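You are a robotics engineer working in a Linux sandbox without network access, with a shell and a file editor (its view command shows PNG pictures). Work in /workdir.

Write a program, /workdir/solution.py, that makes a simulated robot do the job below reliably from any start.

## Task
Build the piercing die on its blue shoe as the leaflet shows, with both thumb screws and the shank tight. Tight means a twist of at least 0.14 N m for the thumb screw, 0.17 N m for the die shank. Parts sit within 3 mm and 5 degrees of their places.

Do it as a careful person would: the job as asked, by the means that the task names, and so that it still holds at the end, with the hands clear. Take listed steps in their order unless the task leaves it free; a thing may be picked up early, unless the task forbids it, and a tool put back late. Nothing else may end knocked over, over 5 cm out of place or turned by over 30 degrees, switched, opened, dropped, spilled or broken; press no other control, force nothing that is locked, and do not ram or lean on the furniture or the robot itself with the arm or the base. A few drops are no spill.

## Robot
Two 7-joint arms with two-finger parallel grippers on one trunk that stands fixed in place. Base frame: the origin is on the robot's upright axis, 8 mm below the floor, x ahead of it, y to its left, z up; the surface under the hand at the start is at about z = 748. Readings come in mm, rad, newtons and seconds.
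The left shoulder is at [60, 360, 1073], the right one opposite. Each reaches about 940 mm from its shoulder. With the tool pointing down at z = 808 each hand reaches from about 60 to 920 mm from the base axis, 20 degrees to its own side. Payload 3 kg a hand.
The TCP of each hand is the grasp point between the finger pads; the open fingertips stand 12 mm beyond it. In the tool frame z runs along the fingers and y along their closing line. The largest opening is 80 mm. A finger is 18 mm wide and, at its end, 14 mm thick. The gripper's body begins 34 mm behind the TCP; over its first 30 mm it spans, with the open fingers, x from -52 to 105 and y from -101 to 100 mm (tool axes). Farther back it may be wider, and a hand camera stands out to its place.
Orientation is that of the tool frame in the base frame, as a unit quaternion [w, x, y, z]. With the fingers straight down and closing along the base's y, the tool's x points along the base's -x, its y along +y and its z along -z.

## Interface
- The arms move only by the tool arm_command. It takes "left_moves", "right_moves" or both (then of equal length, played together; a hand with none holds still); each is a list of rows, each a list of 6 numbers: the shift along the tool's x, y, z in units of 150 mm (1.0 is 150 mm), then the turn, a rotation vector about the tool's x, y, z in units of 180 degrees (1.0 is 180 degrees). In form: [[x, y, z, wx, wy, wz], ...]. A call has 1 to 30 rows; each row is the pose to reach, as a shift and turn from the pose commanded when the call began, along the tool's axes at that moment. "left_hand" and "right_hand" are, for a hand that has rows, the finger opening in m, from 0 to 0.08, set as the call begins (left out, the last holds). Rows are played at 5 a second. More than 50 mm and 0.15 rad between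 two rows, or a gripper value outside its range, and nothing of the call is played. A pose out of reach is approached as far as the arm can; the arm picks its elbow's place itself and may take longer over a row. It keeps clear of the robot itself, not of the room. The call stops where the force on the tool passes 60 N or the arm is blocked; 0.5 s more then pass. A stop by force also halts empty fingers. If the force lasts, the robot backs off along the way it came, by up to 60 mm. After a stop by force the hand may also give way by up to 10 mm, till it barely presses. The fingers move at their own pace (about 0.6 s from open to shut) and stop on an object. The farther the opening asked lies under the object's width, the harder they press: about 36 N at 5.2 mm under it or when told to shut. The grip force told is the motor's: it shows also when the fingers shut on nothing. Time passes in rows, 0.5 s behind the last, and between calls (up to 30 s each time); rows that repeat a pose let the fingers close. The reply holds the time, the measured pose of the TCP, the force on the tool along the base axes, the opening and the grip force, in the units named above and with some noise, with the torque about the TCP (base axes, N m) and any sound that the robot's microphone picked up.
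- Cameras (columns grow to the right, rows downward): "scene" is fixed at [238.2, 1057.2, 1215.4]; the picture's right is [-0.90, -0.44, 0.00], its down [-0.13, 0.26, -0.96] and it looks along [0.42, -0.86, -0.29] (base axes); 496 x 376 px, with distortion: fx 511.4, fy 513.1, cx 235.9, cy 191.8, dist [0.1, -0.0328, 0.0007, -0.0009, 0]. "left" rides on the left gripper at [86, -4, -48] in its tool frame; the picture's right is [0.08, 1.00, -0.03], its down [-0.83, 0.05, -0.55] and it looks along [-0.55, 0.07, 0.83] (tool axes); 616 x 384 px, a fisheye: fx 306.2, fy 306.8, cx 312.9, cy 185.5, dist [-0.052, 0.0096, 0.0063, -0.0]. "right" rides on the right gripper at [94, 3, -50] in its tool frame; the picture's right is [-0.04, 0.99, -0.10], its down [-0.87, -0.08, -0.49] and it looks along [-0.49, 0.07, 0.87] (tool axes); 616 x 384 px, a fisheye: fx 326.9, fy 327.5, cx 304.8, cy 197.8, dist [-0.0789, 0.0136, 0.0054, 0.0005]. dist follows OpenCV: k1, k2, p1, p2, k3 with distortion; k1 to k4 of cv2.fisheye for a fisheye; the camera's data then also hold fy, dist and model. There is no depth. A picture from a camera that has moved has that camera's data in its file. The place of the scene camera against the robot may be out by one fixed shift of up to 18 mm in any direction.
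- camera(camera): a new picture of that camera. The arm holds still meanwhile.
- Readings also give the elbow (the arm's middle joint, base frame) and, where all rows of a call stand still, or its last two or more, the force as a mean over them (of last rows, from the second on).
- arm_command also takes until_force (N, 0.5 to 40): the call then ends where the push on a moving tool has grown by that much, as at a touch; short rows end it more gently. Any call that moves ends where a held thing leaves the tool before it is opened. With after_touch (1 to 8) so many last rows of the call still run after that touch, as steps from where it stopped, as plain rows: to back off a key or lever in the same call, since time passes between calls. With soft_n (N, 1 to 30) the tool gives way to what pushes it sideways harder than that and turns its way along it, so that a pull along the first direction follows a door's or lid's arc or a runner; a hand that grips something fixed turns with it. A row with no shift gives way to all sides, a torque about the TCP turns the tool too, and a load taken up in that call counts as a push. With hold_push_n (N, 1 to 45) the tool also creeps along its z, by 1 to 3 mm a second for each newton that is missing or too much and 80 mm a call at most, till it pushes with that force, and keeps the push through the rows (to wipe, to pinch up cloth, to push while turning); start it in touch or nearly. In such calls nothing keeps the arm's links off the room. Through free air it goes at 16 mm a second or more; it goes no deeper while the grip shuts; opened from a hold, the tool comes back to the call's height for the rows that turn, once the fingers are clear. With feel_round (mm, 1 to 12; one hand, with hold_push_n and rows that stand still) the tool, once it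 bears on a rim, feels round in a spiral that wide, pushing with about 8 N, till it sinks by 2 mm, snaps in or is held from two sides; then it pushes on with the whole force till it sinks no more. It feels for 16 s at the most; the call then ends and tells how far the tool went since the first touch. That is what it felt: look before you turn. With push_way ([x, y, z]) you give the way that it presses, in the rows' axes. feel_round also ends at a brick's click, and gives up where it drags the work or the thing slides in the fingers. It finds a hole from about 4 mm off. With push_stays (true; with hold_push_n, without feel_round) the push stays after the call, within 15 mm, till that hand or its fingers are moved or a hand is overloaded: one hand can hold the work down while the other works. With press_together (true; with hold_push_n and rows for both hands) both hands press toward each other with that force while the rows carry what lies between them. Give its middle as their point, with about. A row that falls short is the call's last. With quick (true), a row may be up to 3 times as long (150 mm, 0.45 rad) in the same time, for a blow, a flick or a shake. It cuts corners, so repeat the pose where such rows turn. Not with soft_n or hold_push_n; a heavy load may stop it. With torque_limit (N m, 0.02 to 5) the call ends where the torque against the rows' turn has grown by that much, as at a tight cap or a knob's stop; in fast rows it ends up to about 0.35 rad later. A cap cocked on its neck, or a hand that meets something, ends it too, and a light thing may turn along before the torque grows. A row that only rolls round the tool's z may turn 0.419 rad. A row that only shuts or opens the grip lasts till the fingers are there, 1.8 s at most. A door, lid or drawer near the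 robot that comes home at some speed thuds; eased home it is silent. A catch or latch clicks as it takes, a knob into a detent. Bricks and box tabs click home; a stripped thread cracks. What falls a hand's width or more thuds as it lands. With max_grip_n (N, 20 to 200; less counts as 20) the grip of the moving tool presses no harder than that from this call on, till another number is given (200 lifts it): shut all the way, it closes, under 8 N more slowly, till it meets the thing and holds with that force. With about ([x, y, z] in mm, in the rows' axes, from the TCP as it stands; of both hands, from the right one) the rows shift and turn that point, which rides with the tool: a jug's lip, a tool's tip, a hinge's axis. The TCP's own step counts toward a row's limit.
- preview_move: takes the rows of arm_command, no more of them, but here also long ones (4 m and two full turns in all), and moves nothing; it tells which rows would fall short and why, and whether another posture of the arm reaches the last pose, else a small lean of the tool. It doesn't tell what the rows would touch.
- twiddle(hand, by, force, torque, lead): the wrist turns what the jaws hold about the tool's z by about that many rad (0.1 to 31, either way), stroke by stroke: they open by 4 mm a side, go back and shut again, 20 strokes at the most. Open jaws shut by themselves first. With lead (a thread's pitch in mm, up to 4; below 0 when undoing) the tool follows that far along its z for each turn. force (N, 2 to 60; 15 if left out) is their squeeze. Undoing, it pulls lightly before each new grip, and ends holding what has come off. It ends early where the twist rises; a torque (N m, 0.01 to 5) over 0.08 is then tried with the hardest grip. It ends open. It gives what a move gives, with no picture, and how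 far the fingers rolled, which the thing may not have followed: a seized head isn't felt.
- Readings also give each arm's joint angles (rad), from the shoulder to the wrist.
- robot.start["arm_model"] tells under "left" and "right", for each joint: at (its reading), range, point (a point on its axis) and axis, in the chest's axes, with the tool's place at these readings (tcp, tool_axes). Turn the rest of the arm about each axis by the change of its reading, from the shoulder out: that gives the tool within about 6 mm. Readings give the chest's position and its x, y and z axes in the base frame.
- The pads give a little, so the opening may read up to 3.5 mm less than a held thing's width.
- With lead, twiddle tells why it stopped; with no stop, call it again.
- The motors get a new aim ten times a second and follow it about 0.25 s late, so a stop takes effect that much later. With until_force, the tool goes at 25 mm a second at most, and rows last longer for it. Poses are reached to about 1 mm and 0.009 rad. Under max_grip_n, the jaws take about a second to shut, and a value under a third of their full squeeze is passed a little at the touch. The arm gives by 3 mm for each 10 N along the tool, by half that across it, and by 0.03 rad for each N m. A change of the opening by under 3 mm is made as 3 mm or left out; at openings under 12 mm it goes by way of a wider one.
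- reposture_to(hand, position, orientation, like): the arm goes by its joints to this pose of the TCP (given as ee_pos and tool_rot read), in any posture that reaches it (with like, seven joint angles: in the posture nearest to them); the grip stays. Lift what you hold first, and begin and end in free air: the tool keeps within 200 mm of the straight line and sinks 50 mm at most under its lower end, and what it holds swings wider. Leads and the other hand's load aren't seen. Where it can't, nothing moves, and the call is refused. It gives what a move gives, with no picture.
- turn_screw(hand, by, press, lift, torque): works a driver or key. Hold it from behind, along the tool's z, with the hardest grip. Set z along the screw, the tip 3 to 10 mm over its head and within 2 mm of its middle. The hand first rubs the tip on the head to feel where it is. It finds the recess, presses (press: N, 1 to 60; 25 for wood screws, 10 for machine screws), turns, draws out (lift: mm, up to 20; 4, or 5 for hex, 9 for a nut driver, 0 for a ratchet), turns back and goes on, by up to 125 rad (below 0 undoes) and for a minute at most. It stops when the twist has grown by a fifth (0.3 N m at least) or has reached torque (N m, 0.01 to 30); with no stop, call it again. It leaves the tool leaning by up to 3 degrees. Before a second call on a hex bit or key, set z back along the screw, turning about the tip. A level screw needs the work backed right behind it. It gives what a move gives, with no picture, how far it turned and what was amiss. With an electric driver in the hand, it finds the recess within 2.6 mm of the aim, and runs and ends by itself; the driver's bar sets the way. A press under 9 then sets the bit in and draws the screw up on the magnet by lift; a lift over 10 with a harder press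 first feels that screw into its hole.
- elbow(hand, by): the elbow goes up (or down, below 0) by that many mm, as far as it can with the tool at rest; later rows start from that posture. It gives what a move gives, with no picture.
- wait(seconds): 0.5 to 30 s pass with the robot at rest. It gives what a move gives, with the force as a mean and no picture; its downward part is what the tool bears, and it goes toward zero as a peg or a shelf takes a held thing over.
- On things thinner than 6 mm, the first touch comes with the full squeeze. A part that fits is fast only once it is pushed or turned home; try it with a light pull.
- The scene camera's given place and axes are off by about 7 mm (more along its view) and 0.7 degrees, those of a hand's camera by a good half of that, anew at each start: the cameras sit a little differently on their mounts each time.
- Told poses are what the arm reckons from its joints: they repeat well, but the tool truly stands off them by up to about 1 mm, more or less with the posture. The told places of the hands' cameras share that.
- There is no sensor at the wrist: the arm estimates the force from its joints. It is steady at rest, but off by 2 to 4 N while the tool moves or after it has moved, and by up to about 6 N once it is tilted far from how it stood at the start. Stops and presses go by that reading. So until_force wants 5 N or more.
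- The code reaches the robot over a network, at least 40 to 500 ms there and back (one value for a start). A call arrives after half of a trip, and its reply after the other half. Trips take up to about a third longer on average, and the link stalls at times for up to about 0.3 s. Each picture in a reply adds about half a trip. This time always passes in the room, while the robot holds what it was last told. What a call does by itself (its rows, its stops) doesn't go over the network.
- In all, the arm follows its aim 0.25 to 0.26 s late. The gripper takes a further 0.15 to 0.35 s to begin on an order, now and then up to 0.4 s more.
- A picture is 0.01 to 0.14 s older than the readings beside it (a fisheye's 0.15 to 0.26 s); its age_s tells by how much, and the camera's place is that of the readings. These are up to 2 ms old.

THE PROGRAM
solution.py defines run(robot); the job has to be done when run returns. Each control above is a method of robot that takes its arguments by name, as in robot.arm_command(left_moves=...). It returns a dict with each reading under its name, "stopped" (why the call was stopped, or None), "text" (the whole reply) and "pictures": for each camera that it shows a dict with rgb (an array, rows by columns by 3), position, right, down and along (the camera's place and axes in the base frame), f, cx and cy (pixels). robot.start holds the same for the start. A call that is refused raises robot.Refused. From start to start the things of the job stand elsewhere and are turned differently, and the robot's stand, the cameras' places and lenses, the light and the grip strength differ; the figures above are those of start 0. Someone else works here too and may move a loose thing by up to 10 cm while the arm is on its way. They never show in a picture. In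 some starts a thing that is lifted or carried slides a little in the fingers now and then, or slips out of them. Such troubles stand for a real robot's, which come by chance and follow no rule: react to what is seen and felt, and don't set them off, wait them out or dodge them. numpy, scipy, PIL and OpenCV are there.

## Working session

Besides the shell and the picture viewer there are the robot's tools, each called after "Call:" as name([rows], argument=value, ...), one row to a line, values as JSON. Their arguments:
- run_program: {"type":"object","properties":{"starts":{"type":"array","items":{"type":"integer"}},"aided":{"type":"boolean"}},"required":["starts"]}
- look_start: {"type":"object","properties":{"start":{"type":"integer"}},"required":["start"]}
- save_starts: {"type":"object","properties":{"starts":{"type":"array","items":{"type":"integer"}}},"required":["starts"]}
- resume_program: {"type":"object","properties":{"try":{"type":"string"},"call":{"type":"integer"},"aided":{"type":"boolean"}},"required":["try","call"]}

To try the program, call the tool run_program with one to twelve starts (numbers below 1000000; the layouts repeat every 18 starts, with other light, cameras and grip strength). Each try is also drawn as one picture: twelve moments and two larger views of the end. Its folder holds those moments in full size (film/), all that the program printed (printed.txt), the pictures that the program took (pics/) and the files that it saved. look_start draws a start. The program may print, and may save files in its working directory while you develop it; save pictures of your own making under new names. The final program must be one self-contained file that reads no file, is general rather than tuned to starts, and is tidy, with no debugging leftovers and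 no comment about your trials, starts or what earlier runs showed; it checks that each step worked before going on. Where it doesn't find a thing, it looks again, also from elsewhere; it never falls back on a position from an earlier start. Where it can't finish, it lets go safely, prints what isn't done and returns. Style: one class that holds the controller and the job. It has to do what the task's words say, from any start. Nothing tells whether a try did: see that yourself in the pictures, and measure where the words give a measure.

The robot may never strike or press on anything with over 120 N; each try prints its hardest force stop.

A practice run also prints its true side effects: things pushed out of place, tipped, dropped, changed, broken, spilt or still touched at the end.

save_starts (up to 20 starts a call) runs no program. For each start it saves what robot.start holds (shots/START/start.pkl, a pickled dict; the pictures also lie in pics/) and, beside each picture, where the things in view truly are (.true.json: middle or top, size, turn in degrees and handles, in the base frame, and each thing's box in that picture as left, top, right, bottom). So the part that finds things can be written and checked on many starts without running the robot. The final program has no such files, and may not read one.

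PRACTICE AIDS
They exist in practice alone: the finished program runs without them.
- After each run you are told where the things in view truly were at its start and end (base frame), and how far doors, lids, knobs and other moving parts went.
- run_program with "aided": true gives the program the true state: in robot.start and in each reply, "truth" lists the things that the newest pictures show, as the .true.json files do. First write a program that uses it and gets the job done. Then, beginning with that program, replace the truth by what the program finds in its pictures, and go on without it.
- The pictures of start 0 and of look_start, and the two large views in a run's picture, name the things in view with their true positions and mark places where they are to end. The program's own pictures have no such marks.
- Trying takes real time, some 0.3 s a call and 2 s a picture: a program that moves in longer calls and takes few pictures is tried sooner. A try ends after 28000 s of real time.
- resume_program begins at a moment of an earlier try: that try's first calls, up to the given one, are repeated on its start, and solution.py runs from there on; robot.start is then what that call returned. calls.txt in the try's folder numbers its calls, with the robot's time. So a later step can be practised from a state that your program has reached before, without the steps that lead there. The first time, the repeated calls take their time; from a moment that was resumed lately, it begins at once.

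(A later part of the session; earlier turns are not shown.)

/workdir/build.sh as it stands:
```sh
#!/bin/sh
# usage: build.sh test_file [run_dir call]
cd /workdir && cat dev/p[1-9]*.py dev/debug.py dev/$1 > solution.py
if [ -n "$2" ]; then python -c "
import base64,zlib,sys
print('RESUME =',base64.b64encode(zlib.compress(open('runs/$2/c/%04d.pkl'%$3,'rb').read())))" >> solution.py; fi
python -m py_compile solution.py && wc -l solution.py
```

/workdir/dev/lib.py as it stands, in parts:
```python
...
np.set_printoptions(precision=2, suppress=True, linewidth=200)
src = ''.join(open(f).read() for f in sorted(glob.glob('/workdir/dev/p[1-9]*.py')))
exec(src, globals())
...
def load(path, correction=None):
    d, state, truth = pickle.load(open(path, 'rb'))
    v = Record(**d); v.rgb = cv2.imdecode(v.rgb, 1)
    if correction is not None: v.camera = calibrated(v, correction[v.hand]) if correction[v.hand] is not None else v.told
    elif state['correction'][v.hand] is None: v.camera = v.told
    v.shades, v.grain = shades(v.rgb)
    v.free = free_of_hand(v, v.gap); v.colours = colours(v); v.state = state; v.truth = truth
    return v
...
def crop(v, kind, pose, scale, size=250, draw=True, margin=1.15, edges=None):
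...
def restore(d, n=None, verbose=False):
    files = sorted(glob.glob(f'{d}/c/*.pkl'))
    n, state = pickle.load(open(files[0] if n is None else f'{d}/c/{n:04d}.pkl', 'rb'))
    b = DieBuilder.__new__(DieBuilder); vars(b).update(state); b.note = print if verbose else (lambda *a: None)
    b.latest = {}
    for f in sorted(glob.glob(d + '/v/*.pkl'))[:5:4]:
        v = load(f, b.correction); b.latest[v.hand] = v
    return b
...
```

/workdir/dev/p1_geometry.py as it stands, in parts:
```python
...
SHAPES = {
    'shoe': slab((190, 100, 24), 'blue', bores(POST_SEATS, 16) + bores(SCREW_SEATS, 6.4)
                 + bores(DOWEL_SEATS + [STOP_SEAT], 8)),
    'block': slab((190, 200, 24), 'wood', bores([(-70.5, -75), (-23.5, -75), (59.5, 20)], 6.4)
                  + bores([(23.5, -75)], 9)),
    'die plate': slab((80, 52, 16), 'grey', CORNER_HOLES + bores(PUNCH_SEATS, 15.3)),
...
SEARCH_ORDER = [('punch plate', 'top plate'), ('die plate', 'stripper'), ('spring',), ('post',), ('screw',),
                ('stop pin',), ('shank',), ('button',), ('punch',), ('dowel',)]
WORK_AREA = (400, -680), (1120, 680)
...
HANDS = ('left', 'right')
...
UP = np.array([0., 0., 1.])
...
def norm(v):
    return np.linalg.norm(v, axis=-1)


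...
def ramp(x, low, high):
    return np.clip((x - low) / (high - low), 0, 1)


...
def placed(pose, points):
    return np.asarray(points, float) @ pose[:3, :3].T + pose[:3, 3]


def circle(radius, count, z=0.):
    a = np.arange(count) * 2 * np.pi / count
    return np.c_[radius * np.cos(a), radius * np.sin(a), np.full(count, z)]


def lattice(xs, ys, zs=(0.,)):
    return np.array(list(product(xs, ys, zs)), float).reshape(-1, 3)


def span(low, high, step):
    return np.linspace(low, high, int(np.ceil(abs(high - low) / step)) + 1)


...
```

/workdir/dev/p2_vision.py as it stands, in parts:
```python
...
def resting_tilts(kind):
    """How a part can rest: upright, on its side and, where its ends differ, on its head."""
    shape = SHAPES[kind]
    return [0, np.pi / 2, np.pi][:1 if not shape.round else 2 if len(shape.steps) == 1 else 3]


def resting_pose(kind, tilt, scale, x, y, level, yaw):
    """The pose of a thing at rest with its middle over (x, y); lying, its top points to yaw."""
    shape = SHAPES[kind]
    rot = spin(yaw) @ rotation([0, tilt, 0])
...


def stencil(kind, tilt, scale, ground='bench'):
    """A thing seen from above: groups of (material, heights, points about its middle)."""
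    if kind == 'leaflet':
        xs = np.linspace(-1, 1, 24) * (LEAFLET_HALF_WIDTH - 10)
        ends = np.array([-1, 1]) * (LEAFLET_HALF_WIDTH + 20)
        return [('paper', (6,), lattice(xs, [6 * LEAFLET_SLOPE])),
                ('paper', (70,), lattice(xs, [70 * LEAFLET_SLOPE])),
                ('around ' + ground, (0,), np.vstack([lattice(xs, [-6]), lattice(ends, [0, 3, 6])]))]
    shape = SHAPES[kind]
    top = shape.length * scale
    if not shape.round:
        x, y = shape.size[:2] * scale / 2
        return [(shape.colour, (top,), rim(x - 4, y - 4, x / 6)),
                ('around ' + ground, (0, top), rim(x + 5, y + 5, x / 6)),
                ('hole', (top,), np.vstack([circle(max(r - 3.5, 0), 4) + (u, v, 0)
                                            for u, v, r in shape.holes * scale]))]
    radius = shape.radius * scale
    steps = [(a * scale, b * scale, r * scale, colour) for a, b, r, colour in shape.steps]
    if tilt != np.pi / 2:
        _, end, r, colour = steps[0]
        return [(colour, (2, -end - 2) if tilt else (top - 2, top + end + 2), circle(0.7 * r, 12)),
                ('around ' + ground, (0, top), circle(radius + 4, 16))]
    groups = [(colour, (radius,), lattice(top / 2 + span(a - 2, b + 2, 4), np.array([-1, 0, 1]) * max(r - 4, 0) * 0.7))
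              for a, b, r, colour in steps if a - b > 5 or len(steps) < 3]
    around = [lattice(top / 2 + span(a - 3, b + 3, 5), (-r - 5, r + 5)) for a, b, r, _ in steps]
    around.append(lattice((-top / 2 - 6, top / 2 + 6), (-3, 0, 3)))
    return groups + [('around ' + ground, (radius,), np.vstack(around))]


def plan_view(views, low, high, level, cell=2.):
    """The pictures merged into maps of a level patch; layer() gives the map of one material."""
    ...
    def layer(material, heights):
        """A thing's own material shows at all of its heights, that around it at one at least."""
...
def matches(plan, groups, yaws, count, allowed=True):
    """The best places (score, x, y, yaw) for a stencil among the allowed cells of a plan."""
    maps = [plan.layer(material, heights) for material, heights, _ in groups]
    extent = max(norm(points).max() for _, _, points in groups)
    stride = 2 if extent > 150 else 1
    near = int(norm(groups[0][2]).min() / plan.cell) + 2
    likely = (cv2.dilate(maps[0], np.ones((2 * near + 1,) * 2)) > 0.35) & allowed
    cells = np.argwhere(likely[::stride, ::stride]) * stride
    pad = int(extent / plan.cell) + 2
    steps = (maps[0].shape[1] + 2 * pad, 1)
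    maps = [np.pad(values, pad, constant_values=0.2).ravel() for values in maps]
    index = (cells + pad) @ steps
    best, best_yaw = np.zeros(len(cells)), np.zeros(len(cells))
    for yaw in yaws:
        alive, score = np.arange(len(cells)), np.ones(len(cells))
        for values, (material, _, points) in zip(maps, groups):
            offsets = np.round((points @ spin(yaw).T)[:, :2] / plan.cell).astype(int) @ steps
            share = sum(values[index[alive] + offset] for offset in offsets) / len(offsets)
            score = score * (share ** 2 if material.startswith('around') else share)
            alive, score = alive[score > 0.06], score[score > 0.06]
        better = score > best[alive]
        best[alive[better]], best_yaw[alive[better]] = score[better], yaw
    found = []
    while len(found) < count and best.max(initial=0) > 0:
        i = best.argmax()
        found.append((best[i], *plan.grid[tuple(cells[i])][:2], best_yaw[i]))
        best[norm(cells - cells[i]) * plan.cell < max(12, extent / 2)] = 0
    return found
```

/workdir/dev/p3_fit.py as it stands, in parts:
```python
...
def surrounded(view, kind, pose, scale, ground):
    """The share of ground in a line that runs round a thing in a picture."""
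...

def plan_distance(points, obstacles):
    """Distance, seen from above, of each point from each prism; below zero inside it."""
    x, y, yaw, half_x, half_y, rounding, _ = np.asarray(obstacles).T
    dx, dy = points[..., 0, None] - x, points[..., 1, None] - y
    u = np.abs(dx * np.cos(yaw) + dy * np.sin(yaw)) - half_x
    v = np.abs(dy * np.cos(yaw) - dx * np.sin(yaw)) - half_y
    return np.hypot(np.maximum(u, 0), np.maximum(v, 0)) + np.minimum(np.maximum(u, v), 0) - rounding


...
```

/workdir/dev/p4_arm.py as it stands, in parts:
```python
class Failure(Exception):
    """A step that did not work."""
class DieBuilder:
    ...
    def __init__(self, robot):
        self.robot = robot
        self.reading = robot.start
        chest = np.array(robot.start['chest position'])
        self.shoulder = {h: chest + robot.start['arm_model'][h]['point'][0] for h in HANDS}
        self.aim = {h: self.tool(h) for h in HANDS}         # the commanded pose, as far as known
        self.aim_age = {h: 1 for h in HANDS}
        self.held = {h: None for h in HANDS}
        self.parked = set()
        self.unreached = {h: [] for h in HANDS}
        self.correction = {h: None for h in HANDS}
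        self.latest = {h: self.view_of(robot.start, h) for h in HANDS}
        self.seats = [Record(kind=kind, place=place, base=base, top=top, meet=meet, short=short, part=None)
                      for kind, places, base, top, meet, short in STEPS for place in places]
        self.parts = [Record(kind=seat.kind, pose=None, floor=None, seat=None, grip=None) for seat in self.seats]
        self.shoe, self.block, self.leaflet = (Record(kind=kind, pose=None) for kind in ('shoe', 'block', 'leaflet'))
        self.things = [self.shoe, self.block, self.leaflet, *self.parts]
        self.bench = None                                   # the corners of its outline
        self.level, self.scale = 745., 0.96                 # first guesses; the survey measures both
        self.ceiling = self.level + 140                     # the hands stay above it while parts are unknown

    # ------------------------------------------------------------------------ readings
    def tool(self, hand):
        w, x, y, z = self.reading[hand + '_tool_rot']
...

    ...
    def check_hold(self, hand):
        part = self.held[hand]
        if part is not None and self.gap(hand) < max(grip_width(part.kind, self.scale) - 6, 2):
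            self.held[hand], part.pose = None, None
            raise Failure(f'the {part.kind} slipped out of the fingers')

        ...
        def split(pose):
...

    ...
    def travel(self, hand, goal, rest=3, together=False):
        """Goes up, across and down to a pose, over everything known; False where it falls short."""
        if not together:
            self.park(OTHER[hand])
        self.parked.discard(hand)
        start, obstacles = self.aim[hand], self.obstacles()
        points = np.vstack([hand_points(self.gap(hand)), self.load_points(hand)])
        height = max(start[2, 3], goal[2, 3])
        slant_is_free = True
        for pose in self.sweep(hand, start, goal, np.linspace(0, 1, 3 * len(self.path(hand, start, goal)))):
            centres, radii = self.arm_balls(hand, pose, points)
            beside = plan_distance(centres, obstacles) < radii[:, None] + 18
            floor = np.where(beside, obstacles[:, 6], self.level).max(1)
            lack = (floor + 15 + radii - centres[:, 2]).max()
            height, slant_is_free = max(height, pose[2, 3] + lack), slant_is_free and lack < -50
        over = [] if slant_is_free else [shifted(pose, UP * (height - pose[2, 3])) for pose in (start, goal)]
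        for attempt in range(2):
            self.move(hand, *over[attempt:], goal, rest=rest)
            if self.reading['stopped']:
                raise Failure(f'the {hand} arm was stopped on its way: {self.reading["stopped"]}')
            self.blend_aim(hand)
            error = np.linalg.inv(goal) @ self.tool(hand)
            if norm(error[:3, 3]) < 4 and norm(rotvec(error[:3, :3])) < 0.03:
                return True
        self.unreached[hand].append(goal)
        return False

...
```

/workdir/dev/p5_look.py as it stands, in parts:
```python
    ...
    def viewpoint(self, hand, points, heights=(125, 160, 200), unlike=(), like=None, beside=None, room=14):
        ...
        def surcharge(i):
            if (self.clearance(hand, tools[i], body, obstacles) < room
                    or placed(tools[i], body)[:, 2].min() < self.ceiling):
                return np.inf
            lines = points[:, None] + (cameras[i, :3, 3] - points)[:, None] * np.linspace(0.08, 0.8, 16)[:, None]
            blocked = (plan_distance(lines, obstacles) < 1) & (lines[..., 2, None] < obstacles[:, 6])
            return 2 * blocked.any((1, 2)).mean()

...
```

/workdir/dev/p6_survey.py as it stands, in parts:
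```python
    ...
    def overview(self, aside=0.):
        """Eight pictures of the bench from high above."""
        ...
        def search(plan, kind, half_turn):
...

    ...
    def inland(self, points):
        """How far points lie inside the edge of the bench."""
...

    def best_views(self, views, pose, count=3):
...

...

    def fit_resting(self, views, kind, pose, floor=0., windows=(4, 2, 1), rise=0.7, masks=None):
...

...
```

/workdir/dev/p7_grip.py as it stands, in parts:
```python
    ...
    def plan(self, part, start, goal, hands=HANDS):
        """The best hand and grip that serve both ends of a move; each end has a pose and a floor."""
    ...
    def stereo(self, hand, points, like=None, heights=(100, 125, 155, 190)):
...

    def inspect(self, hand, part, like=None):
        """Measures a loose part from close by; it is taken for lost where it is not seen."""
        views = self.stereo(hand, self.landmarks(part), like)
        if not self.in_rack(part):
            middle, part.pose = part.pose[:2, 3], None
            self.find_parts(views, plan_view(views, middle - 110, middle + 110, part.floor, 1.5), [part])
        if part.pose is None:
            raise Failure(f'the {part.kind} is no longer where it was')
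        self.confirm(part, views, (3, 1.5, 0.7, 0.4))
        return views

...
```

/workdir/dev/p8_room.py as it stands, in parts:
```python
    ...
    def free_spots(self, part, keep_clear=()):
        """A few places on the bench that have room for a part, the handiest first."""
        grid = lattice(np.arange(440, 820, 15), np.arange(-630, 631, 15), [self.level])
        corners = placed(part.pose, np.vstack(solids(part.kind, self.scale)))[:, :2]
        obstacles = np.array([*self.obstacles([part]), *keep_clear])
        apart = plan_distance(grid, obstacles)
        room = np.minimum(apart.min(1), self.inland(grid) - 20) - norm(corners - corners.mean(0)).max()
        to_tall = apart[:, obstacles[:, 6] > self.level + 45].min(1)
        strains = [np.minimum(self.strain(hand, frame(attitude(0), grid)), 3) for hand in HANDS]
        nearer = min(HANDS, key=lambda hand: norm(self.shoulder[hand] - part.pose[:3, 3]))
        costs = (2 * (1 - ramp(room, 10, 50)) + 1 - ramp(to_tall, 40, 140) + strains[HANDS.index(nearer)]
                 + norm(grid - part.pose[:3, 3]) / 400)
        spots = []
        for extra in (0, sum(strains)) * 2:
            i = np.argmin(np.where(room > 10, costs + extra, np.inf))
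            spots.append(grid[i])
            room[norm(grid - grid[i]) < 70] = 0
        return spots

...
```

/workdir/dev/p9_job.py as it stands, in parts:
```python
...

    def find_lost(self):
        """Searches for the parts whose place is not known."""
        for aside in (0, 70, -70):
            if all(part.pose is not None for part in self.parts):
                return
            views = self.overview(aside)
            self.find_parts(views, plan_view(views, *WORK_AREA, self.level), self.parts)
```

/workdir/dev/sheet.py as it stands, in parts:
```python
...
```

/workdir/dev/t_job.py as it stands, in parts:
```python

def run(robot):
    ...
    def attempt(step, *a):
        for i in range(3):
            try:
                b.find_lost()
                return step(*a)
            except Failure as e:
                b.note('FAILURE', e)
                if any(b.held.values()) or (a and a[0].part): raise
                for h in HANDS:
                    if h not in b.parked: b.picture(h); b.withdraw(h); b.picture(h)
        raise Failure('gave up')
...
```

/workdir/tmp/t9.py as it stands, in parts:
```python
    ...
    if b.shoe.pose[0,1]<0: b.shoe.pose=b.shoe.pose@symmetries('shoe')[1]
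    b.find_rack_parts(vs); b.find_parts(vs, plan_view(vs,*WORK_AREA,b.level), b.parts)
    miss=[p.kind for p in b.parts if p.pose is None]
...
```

View /workdir/tmp/a.png

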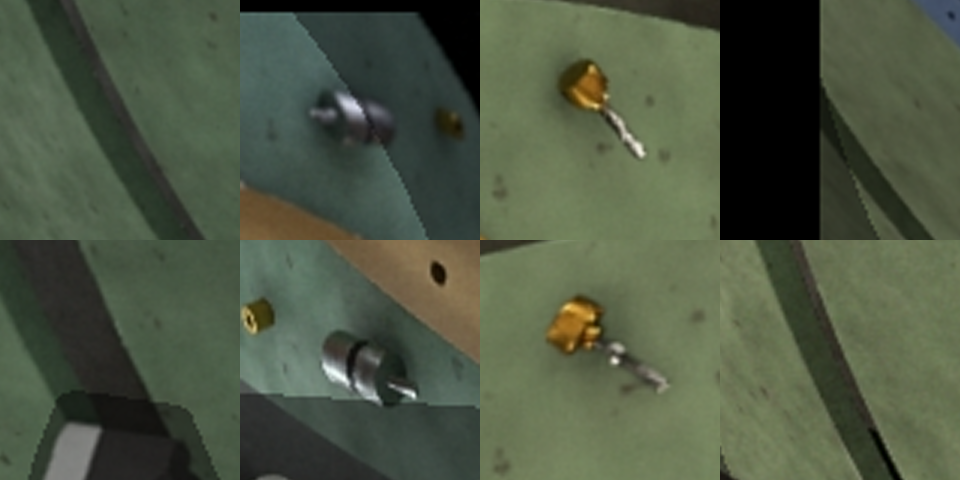

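```bash
cd /workdir; cat > tmp/ed.py <<'E'
def sub(p,a,b):
    import glob
    p=glob.glob(f'/workdir/dev/{p}*.py')[0] if '/' not in p else p
    s=open(p).read(); assert s.count(a)==1,(p,a,s.count(a)); open(p,'w').write(s.replace(a,b))
def put(name,text,after=None):
    """replaces (or adds after another) a function or method; empty text removes it"""
    import glob,re
    for p in sorted(glob.glob('/workdir/dev/p[1-9]*.py')):
        L=open(p).read().split('\n')
        for i,l in enumerate(L):
            m=re.match(r'( *)def '+(after or name)+r'\(',l)
            if m and len(m[1])==(4 if re.search(r'p[4-9]',p) and '(self' in l else 0):
                j=i+1
                while j<len(L) and (not L[j].strip() or len(L[j])-len(L[j].lstrip())>len(m[1])): j+=1
                while not L[j-1].strip(): j-=1
                new=text.strip('\n').split('\n') if text else []
                if after: L[j:j]=['']*(1 if m[1] else 2)+new
                elif new: L[i:j]=new
                else: L[i-(1 if m[1] else 2):j]=[]
                open(p,'w').write('\n'.join(L)); return
    raise KeyError(name)
E
python - <<'E'
exec(open('/workdir/tmp/ed.py').read())
sub('p2',"""              for a, b, r, colour in steps if a - b > 5 or len(steps) < 3]""","""              for a, b, r, colour in steps if a - b > 7]""")
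put('find_parts','''
    def lost_parts(self):
        return [part for part in self.parts if part.pose is None]

    def candidates(self, views, plan, kind, count, ground):
        """Poses in which a part may rest on the free places of a plan, each with its merit."""
        floor, found = plan.grid[0, 0, 2], []
        allowed = self.inland(plan.grid) > 3
        for prism in self.obstacles():
            allowed &= prism[6] < floor + 2 or plan_distance(plan.grid, [prism])[..., 0] > 3
        for tilt in resting_tilts(kind):
            yaws = range(0, 180, 3) if not SHAPES[kind].round else range(0, 360, 6) if tilt == np.pi / 2 else [0]
            for score, x, y, yaw in matches(plan, stencil(kind, tilt, self.scale, ground), np.radians(yaws), count, allowed):
                pose = resting_pose(kind, tilt, self.scale, x, y, floor, yaw)
                best = self.best_views(views, pose, 2)
                result = self.fit_resting(best, kind, pose)
                alone = max(surrounded(view, kind, result.pose, self.scale, ground) for view in best)
                merit = score ** 0.3 * alone * ramp(result.support, 0.25, 1) * (1 - tilt / 10)
                found.append(Record(merit=merit, kind=kind, pose=result.pose, floor=floor))
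                self.note('cand', kind, round(tilt), score, result.support, x, y, alone, merit)
        return found

    def find_parts(self, views, plan, parts, ground='bench', spare=1, sure=0.25):
        """Searches a plan for those parts whose place is not known; gives the doubtful candidates."""
        doubtful = []
        for kinds in SEARCH_ORDER:
            missing = [part for part in parts if part.kind in kinds and part.pose is None]
            found = [candidate for kind in {part.kind for part in missing}
                     for candidate in self.candidates(views, plan, kind, len(missing) + spare, ground)]
            for candidate in sorted(found, key=lambda candidate: -candidate.merit):
                waiting = [part for part in missing if part.kind == candidate.kind and part.pose is None]
                if candidate.merit < sure:
                    doubtful.append(candidate)
                elif waiting and self.is_vacant(candidate):
                    waiting[0].pose, waiting[0].floor = candidate.pose, candidate.floor
                    self.note('found', candidate.kind, candidate.merit, candidate.pose[:3, 3], candidate.pose[2, 2].round())
        return sorted(doubtful, key=lambda candidate: -candidate.merit)

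    def is_vacant(self, candidate):
        middle = placed(candidate.pose, np.outer((0.2, 0.5), -UP) * SHAPES[candidate.kind].length)
        obstacles = self.obstacles()
        return plan_distance(middle, obstacles[obstacles[:, 6] > candidate.floor + 2]).min() > 3

    def nearer_hand(self, point):
        return min(HANDS, key=lambda hand: norm(self.shoulder[hand] - point))

    def search_at(self, point, heights):
        """Looks for the lost parts round a point: on the bench, on the block and on the shoe."""
        views = self.stereo(self.nearer_hand(point), circle(35, 8) + (*point[:2], self.level + 15), heights=heights)
        for floor, ground in ((self.level, 'bench'), (self.block.pose[2, 3], 'wood'), (self.shoe.pose[2, 3], 'blue')):
            self.find_parts(views, plan_view(views, point[:2] - 170, point[:2] + 170, floor, 1.5), self.parts, ground)

    def search_bench(self, views):
        """Finds the lost parts in pictures of the whole bench, with a close look where in doubt."""
        doubtful = self.find_parts(views, plan_view(views, *WORK_AREA, self.level), self.parts, spare=3, sure=0.33)
        visited = [np.zeros(3)]
        for candidate in doubtful:
            wanted = any(part.kind == candidate.kind for part in self.lost_parts()) and self.is_vacant(candidate)
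            if wanted and len(visited) < 9 and norm(np.array(visited) - candidate.pose[:3, 3]).min() > 50:
                visited.append(candidate.pose[:3, 3])
                self.note('visit', candidate.kind, candidate.merit, visited[-1])
                self.search_at(visited[-1], (140, 170, 200))
''')
sub('p6',"""        self.find_parts(views, plan_view(views, *WORK_AREA, self.level), self.parts)
        self.ceiling = self.level + 35""","""        self.search_bench(views)""")
sub('p4',"""        self.ceiling = self.level + 140                     # the hands stay above it while parts are unknown
""","")
sub('p5',"""                    or placed(tools[i], body)[:, 2].min() < self.ceiling):""","""                    or placed(tools[i], body)[:, 2].min() < self.safe_height()):""")
put('safe_height','''
    def safe_height(self):
        """A height above all that may stand on the bench without being known."""
        unknown = [SHAPES[part.kind].length * self.scale + 15 for part in self.lost_parts()]
        return self.level + max(unknown + [35])
''',after='obstacles')
sub('p4',"floor = np.where(beside, obstacles[:, 6], self.level).max(1)","floor = np.where(beside, obstacles[:, 6], self.safe_height() - 20).max(1)")
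sub('p8',"nearer = min(HANDS, key=lambda hand: norm(self.shoulder[hand] - part.pose[:3, 3]))","nearer = self.nearer_hand(part.pose[:3, 3])")
put('find_lost','''
    def find_lost(self):
        """Searches for the parts whose place is not known: where they were last, then everywhere."""
        for part, heights in product(self.lost_parts(), ((170, 200), (240, 280))):
            if part.pose is None and part.last is not None:
                self.search_at(part.last, heights)
        for aside in (70, -70, 0):
            if self.lost_parts():
                self.search_bench(self.overview(aside))
        if self.lost_parts():
            raise Failure(f'the {self.lost_parts()[0].kind} is not found')
''')
sub('p4',"floor=None, seat=None, grip=None)","floor=None, last=None, seat=None, grip=None)")
sub('p4',"""            self.held[hand], part.pose = None, None
""","""            self.held[hand], part.pose, part.last = None, None, self.tool(hand)[:3, 3]
""")
sub('p7',"""            middle, part.pose = part.pose[:2, 3], None
            self.find_parts(views, plan_view(views, middle - 110, middle + 110, part.floor, 1.5), [part])""","""            part.last, part.pose = part.pose[:3, 3], None
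            self.find_parts(views, plan_view(views, part.last[:2] - 110, part.last[:2] + 110, part.floor, 1.5), [part])""")
sub('p7',"""            part.pose = None
            raise""","""            part.last, part.pose = part.pose[:3, 3], None
            raise""")
E
sed -i 's/b.find_rack_parts(vs); b.find_parts(vs, plan_view(vs,\*WORK_AREA,b.level), b.parts)/b.find_rack_parts(vs); F=[]; b.note=lambda *a: F.append(f"{a[1]} {a[2]:.2f}") if a[0]=="found" and a[2]<0.5 else None; D=b.find_parts(vs, plan_view(vs,*WORK_AREA,b.level), b.parts,spare=3,sure=0.33); print(F)\n    for c in D:\n        w=[p for p in b.lost_parts() if p.kind==c.kind]\n        if w and b.is_vacant(c):\n            print("   doubt",c.kind,round(c.merit,2),c.pose[:3,3],c.pose[2,2].round())\n            if (abs(c.pose[2,2])<.5)==(c.kind in TIGHT): w[0].pose,w[0].floor=c.pose,c.floor/' tmp/t9.py; python tmp/t9.py runs/012_*
```

```text
[]
runs/012_start180 [827.5  -5. ] [-120.   50.] ['stop pin', 'screw', 'screw'] 0.6
['screw 0.49']
runs/012_start181 [ 715. -245.] [0. 0.] [] 0.5
['shank 0.47']
runs/012_start182 [762.5  82.5] [-100.  -20.] ['die plate'] 0.5
[]
runs/012_start183 [ 797.5 -155. ] [-120.  120.] ['button', 'screw', 'spring', 'shank'] 0.5
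['screw 0.42']
runs/012_start185 [847.5 -15. ] [-150.    0.] ['button', 'button', 'top plate'] 0.6
['spring 0.49', 'screw 0.50', 'shank 0.48', 'button 0.48']
runs/012_start186 [800. 115.] [-80. -80.] ['die plate'] 0.6
[]
   doubt screw 0.19 [896.57 231.23 742.95] 0.0
runs/012_start187 [820. -20.] [-140.   30.] ['stripper'] 0.6
[]
runs/012_start188 [810. 105.] [-110. -100.] ['punch plate'] 0.6
[]
   doubt shank 0.19 [ 998.63 -619.34  754.7 ] 0.0
runs/012_start189 [790.  25.] [-100.  -20.] ['button', 'spring'] 0.6
```

```bash
cd /workdir; cat > tmp/t10.py <<'E'
exec(open('/workdir/dev/lib.py').read())
d='runs/012_start189'
b=restore(d); vs=[load(f,b.correction) for f in sorted(glob.glob(d + '/v/*.pkl'))[:8]]
b.parts[-1].pose=None
b.note=lambda *a: print(a[1:3],np.array(a[3:])) if a[0]=='cand' else None
plan=plan_view(vs,*WORK_AREA,b.level)
D=b.find_parts(vs, plan, b.parts,spare=3)
for p in b.parts:
    if p.pose is not None and norm(p.pose[:2,3]-(825,400))<100: print(p.kind,p.pose[:3,3])
c=min(D,key=lambda c:norm(c.pose[:2,3]-(825,400))+50*abs(c.pose[2,2]))
ims=[crop(v,'shank',c.pose,b.scale,240,margin=1.6) for v in b.best_views(vs,c.pose,2)]
for m,h in (('steel',(12,)),('around bench',(12,))):
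    L=plan.layer(m,h); i,j=(825-400)//2,(400+680)//2
    ims.append(cv2.resize(np.dstack([L[i-30:i+30,j-30:j+30][::-1,::-1]*255]*3).astype('uint8'),(240,240),interpolation=0))
cv2.imwrite('tmp/a.png',np.hstack(ims)[...,::-1])
E
python tmp/t10.py
```

```text
('shank', 0) [   0.95    0.34  572.   -600.      0.89    0.11]
('shank', 0) [   0.95    0.41  560.   -602.      0.81    0.17]
('shank', 0) [   0.95    0.3   588.   -602.      0.89    0.05]
('shank', 0) [   0.95    0.16  548.   -602.      0.66    0.  ]
('shank', 2) [   0.53    0.46  968.   -614.      0.96    0.19]
('shank', 2) [   0.5     0.37  988.   -614.      0.95    0.1 ]
('shank', 2) [   0.5     0.33  946.   -612.      0.94    0.07]
('shank', 2) [   0.48    0.33 1010.   -614.      0.95    0.07]
('shank', 3) [  0.81   0.4  806.   402.     0.9    0.12]
('shank', 3) [  0.74   0.33 818.   402.     0.94   0.06]
('shank', 3) [  0.72   0.28 830.   400.     0.85   0.02]
('shank', 3) [   0.56    0.24  840.   -620.      0.9     0.  ]
```

View /workdir/tmp/a.png

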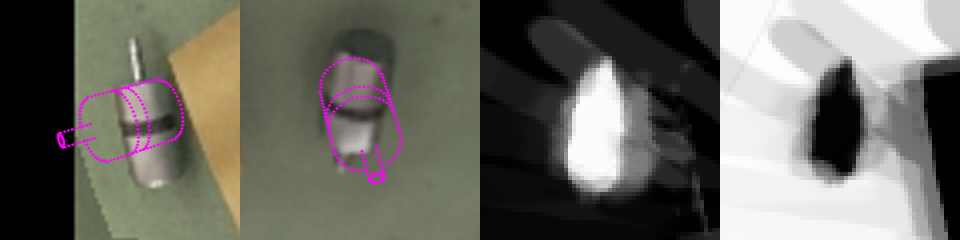

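```bash
cd /workdir; python - <<'E'
exec(open('/workdir/tmp/ed.py').read())
sub('p2',"""        for values, (material, _, points) in zip(maps, groups):""","""        for i, (values, (material, _, points)) in enumerate(zip(maps, groups)):""")
sub('p2',"score = score * (share ** 2 if material.startswith('around') else share)","score = score * share ** (2 if material.startswith('around') else 0.6 if i else 1)")
sub('p8',"""        grid = lattice(np.arange(440, 820, 15), np.arange(-630, 631, 15), [self.level])
""","""        middle, here = self.shoe.pose[1, 3], part.pose[1, 3]
        grid = lattice(span(440, 820, 15), span(min(here, middle - 330), max(here, middle + 400), 15), [self.level])
""")
E
python tmp/t9.py runs/012_start189; ./build.sh t_job.py
```

```text
[]
   doubt shank 0.21 [ 978.14 -618.27  754.74] 0.0
runs/012_start189 [790.  25.] [-100.  -20.] ['button', 'spring'] 0.6
1637 solution.py
```

Call:
run_program(starts=[181,184,188,190], aided=true)

```text
start 181: the program ran to its end; ended at 288 s after 208 calls; force stops 0; side effects: pd dowel1 is still touched; picture: runs/018_start181/film.png
truly, at the start (base frame, mm): dowel pin middle [693.0, 12.0, 753.0], turned 164.0 degrees; guide post middle [747.0, 32.0, 789.0], turned 11.0 degrees; dowel pin middle [681.0, -30.0, 753.0], turned -98.0 degrees; guide post middle [733.0, -17.0, 789.0], turned 0.0 degrees; die plate middle [850.0, -179.0, 738.0], turned 147.0 degrees; die button middle [628.0, 136.0, 738.0], turned 67.0 degrees; die button middle [634.0, -167.0, 738.0], turned -4.0 degrees; stripper plate middle [586.0, -283.0, 735.0], turned 47.0 degrees; lift spring middle [671.0, -387.0, 760.0], turned -88.0 degrees; lift spring middle [822.0, -297.0, 760.0], turned -89.0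 degrees; punch plate middle [791.0, -408.0, 737.0], turned 61.0 degrees; headed punch middle [705.0, 54.0, 755.0], turned -94.0 degrees; headed punch middle [668.0, -72.0, 755.0], turned 7.0 degrees; top plate middle [586.0, -547.0, 736.0], turned -127.0 degrees; stop pin middle [602.0, 120.0, 748.0], turned 174.0 degrees; thumb screw middle [501.0, -271.0, 740.0], turned 48.0 degrees
truly, at the end (base frame, mm): dowel pin middle [693.0, 12.0, 753.0], turned 164.0 degrees; guide post middle [747.0, 32.0, 789.0], turned 11.0 degrees; dowel pin middle [702.0, -217.0, 770.0], turned 162.0 degrees; guide post middle [733.0, -17.0, 789.0], turned 0.0 degrees; die plate middle [850.0, -179.0, 738.0], turned 147.0 degrees; die button middle [628.0, 136.0, 738.0], turned 67.0 degrees; die button middle [634.0, -167.0, 738.0], turned -4.0 degrees; stripper plate middle [586.0, -283.0, 735.0], turned 47.0 degrees; lift spring middle [671.0, -387.0, 760.0], turned -88.0 degrees; lift spring middle [822.0, -297.0, 760.0], turned -89.0 degrees; punch plate middle [791.0, -408.0, 737.0], turned 61.0 degrees; headed punch middle [705.0, 54.0, 755.0], turned -94.0 degrees; headed punch middle [668.0, -72.0, 755.0], turned 7.0 degrees; top plate middle [586.0, -547.0, 736.0], turned -127.0 degrees; stop pin middle [602.0, 120.0, 748.0], turned 174.0 degrees; thumb screw middle [501.0, -271.0, 740.0], turned 48.0 degrees

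start 184: the program ran to its end; ended at 1022 s after 455 calls; force stops 0; side effects: pd shoe was pushed out of place; pd screw1 is still touched; picture: runs/018_start184/film.png
truly, at the start (base frame, mm): dowel pin middle [780.0, 324.0, 770.0], turned -110.0 degrees; guide post middle [811.0, 376.0, 807.0], turned -100.0 degrees; dowel pin middle [798.0, 283.0, 770.0], turned 33.0 degrees; guide post middle [831.0, 327.0, 807.0], turned 104.0 degrees; die plate middle [874.0, -353.0, 754.0], turned 55.0 degrees; die button middle [656.0, -120.0, 754.0], turned 134.0 degrees; die button middle [679.0, 274.0, 754.0], turned 0.0 degrees; stripper plate middle [669.0, -425.0, 752.0], turned -112.0 degrees; lift spring middle [757.0, 123.0, 777.0], turned -87.0 degrees; lift spring middle [717.0, -316.0, 777.0], turned -6.0 degrees; punch plate middle [727.0, -159.0, 753.0], turned 98.0 degrees; headed punch middle [763.0, 366.0, 772.0], turned 1.0 degrees; headed punch middle [815.0, 241.0, 772.0], turned -160.0 degrees; top plate middle [862.0, -180.0, 752.0], turned -95.0 degrees; stop pin middle [819.0, -136.0, 765.0], turned 148.0 degrees; thumb screw middle [708.0, 23.0, 757.0], turned 10.0 degrees
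truly, at the end (base frame, mm): dowel pin middle [755.0, 17.0, 778.0], turned -27.0 degrees; guide post middle [811.0, 376.0, 807.0], turned -100.0 degrees; dowel pin middle [699.0, 45.0, 778.0], turned 125.0 degrees; guide post middle [831.0, 327.0, 807.0], turned 104.0 degrees; die plate middle [727.0, 31.0, 777.0], turned 124.0 degrees; die button middle [722.0, 39.0, 777.0], turned 158.0 degrees; die button middle [732.0, 24.0, 777.0], turned 2.0 degrees; stripper plate middle [727.0, 31.0, 790.0], turned -55.0 degrees; lift spring middle [675.0, 418.0, 777.0], turned -65.0 degrees; lift spring middle [717.0, -316.0, 777.0], turned -6.0 degrees; punch plate middle [727.0, -159.0, 753.0], turned 98.0 degrees; headed punch middle [763.0, 366.0, 772.0], turned 1.0 degrees; headed punch middle [815.0, 241.0, 772.0], turned -160.0 degrees; top plate middle [862.0, -180.0, 752.0], turned -95.0 degrees; stop pin middle [758.0, 52.0, 776.0], turned 121.0 degrees; thumb screw middle [724.0, 63.0, 788.0], turned -52.0 degrees

start 188: the program ran to its end; ended at 599 s after 362 calls; force stops 0; side effects: pd holder on the floor; pd shoe was pushed out of place; pd button0 is still touched; picture: runs/018_start188/film.png
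truly, at the start (base frame, mm): dowel pin middle [765.0, 271.0, 765.0], turned -94.0 degrees; guide post middle [800.0, 407.0, 804.0], turned 4.0 degrees; dowel pin middle [749.0, 411.0, 765.0], turned -104.0 degrees; guide post middle [806.0, 352.0, 804.0], turned 159.0 degrees; die plate middle [699.0, -208.0, 749.0], turned 123.0 degrees; die button middle [548.0, 77.0, 749.0], turned 46.0 degrees; die button middle [743.0, -89.0, 749.0], turned -144.0 degrees; stripper plate middle [602.0, -356.0, 746.0], turned 95.0 degrees; lift spring middle [825.0, -101.0, 773.0], turned 85.0 degrees; lift spring middle [559.0, 282.0, 773.0], turned 78.0 degrees; punch plate middle [623.0, -27.0, 748.0], turned 97.0 degrees; headed punch middle [754.0, 365.0, 768.0], turned -161.0 degrees; headed punch middle [759.0, 318.0, 768.0], turned 151.0 degrees; top plate middle [875.0, -194.0, 747.0], turned 160.0 degrees; stop pin middle [596.0, 130.0, 760.0], turned 3.0 degrees; thumb screw middle [672.0, 115.0, 752.0], turned 30.0 degrees
truly, at the end (base frame, mm): dowel pin middle [673.0, 47.0, 774.0], turned -103.0 degrees; guide post middle [800.0, 407.0, 804.0], turned 4.0 degrees; dowel pin middle [669.0, -19.0, 773.0], turned -132.0 degrees; guide post middle [806.0, 352.0, 804.0], turned 159.0 degrees; die plate middle [671.0, 14.0, 773.0], turned 58.0 degrees; die button middle [677.0, 21.0, 789.0], turned 33.0 degrees; die button middle [743.0, -89.0, 749.0], turned -144.0 degrees; stripper plate middle [602.0, -356.0, 746.0], turned 95.0 degrees; lift spring middle [825.0, -101.0, 773.0], turned 85.0 degrees; lift spring middle [559.0, 282.0, 773.0], turned 78.0 degrees; punch plate middle [438.0, -226.0, 8.0], turned -4.0 degrees; headed punch middle [754.0,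 365.0, 768.0], turned -161.0 degrees; headed punch middle [759.0, 318.0, 768.0], turned 151.0 degrees; top plate middle [875.0, -194.0, 747.0], turned 160.0 degrees; stop pin middle [596.0, 130.0, 760.0], turned 3.0 degrees; thumb screw middle [618.0, 502.0, 752.0], turned -45.0 degrees

start 190: the program ran to its end; ended at 909 s after 512 calls; force stops 0; side effects: pd button0 is still touched; picture: runs/018_start190/film.png
truly, at the start (base frame, mm): dowel pin middle [820.0, 189.0, 768.0], turned -56.0 degrees; guide post middle [856.0, 157.0, 805.0], turned -32.0 degrees; dowel pin middle [797.0, 151.0, 768.0], turned -164.0 degrees; guide post middle [830.0, 112.0, 805.0], turned 36.0 degrees; die plate middle [555.0, -431.0, 753.0], turned 43.0 degrees; die button middle [535.0, -267.0, 753.0], turned -2.0 degrees; die button middle [662.0, -151.0, 753.0], turned 142.0 degrees; stripper plate middle [744.0, -330.0, 750.0], turned 137.0 degrees; lift spring middle [610.0, -1.0, 776.0], turned 64.0 degrees; lift spring middle [639.0, -37.0, 776.0], turned 52.0 degrees; punch plate middle [621.0, -330.0, 752.0], turned -50.0 degrees; headed punch middle [775.0, 112.0, 771.0], turned -160.0 degrees; headed punch middle [752.0, 73.0, 771.0], turned 96.0 degrees; top plate middle [802.0, -450.0, 751.0], turned 4.0 degrees; stop pin middle [549.0, -135.0, 763.0], turned -90.0 degrees; thumb screw middle [696.0, -74.0, 756.0], turned 71.0 degrees
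truly, at the end (base frame, mm): dowel pin middle [674.0, -27.0, 776.0], turned -46.0 degrees; dowel pin middle [693.0, -86.0, 776.0], turned 168.0 degrees; die plate middle [684.0, -56.0, 776.0], turned 79.0 degrees; die button middle [682.0, -67.0, 791.0], turned 66.0 degrees; die button middle [685.0, -47.0, 776.0], turned 160.0 degrees; stripper plate middle [744.0, -330.0, 750.0], turned 137.0 degrees; lift spring middle [610.0, -1.0, 776.0], turned 64.0 degrees; lift spring middle [572.0, -200.0, 776.0], turned 42.0 degrees; punch plate middle [621.0, -330.0, 752.0], turned -50.0 degrees; headed punch middle [775.0, 112.0, 771.0], turned -160.0 degrees; headed punch middle [752.0, 73.0, 771.0], turned 96.0 degrees; top plate middle [802.0, -450.0, 751.0], turned 4.0 degrees; stop pin middle [549.0, -135.0, 763.0], turned -90.0 degrees; thumb screw middle [530.0, -347.0, 756.0], turned 45.0 degrees; thumb screw middle [665.0, 117.0, 756.0], turned 59.0 degrees; die shank middle [859.0, -195.0, 757.0], turned 139.0 degrees
```

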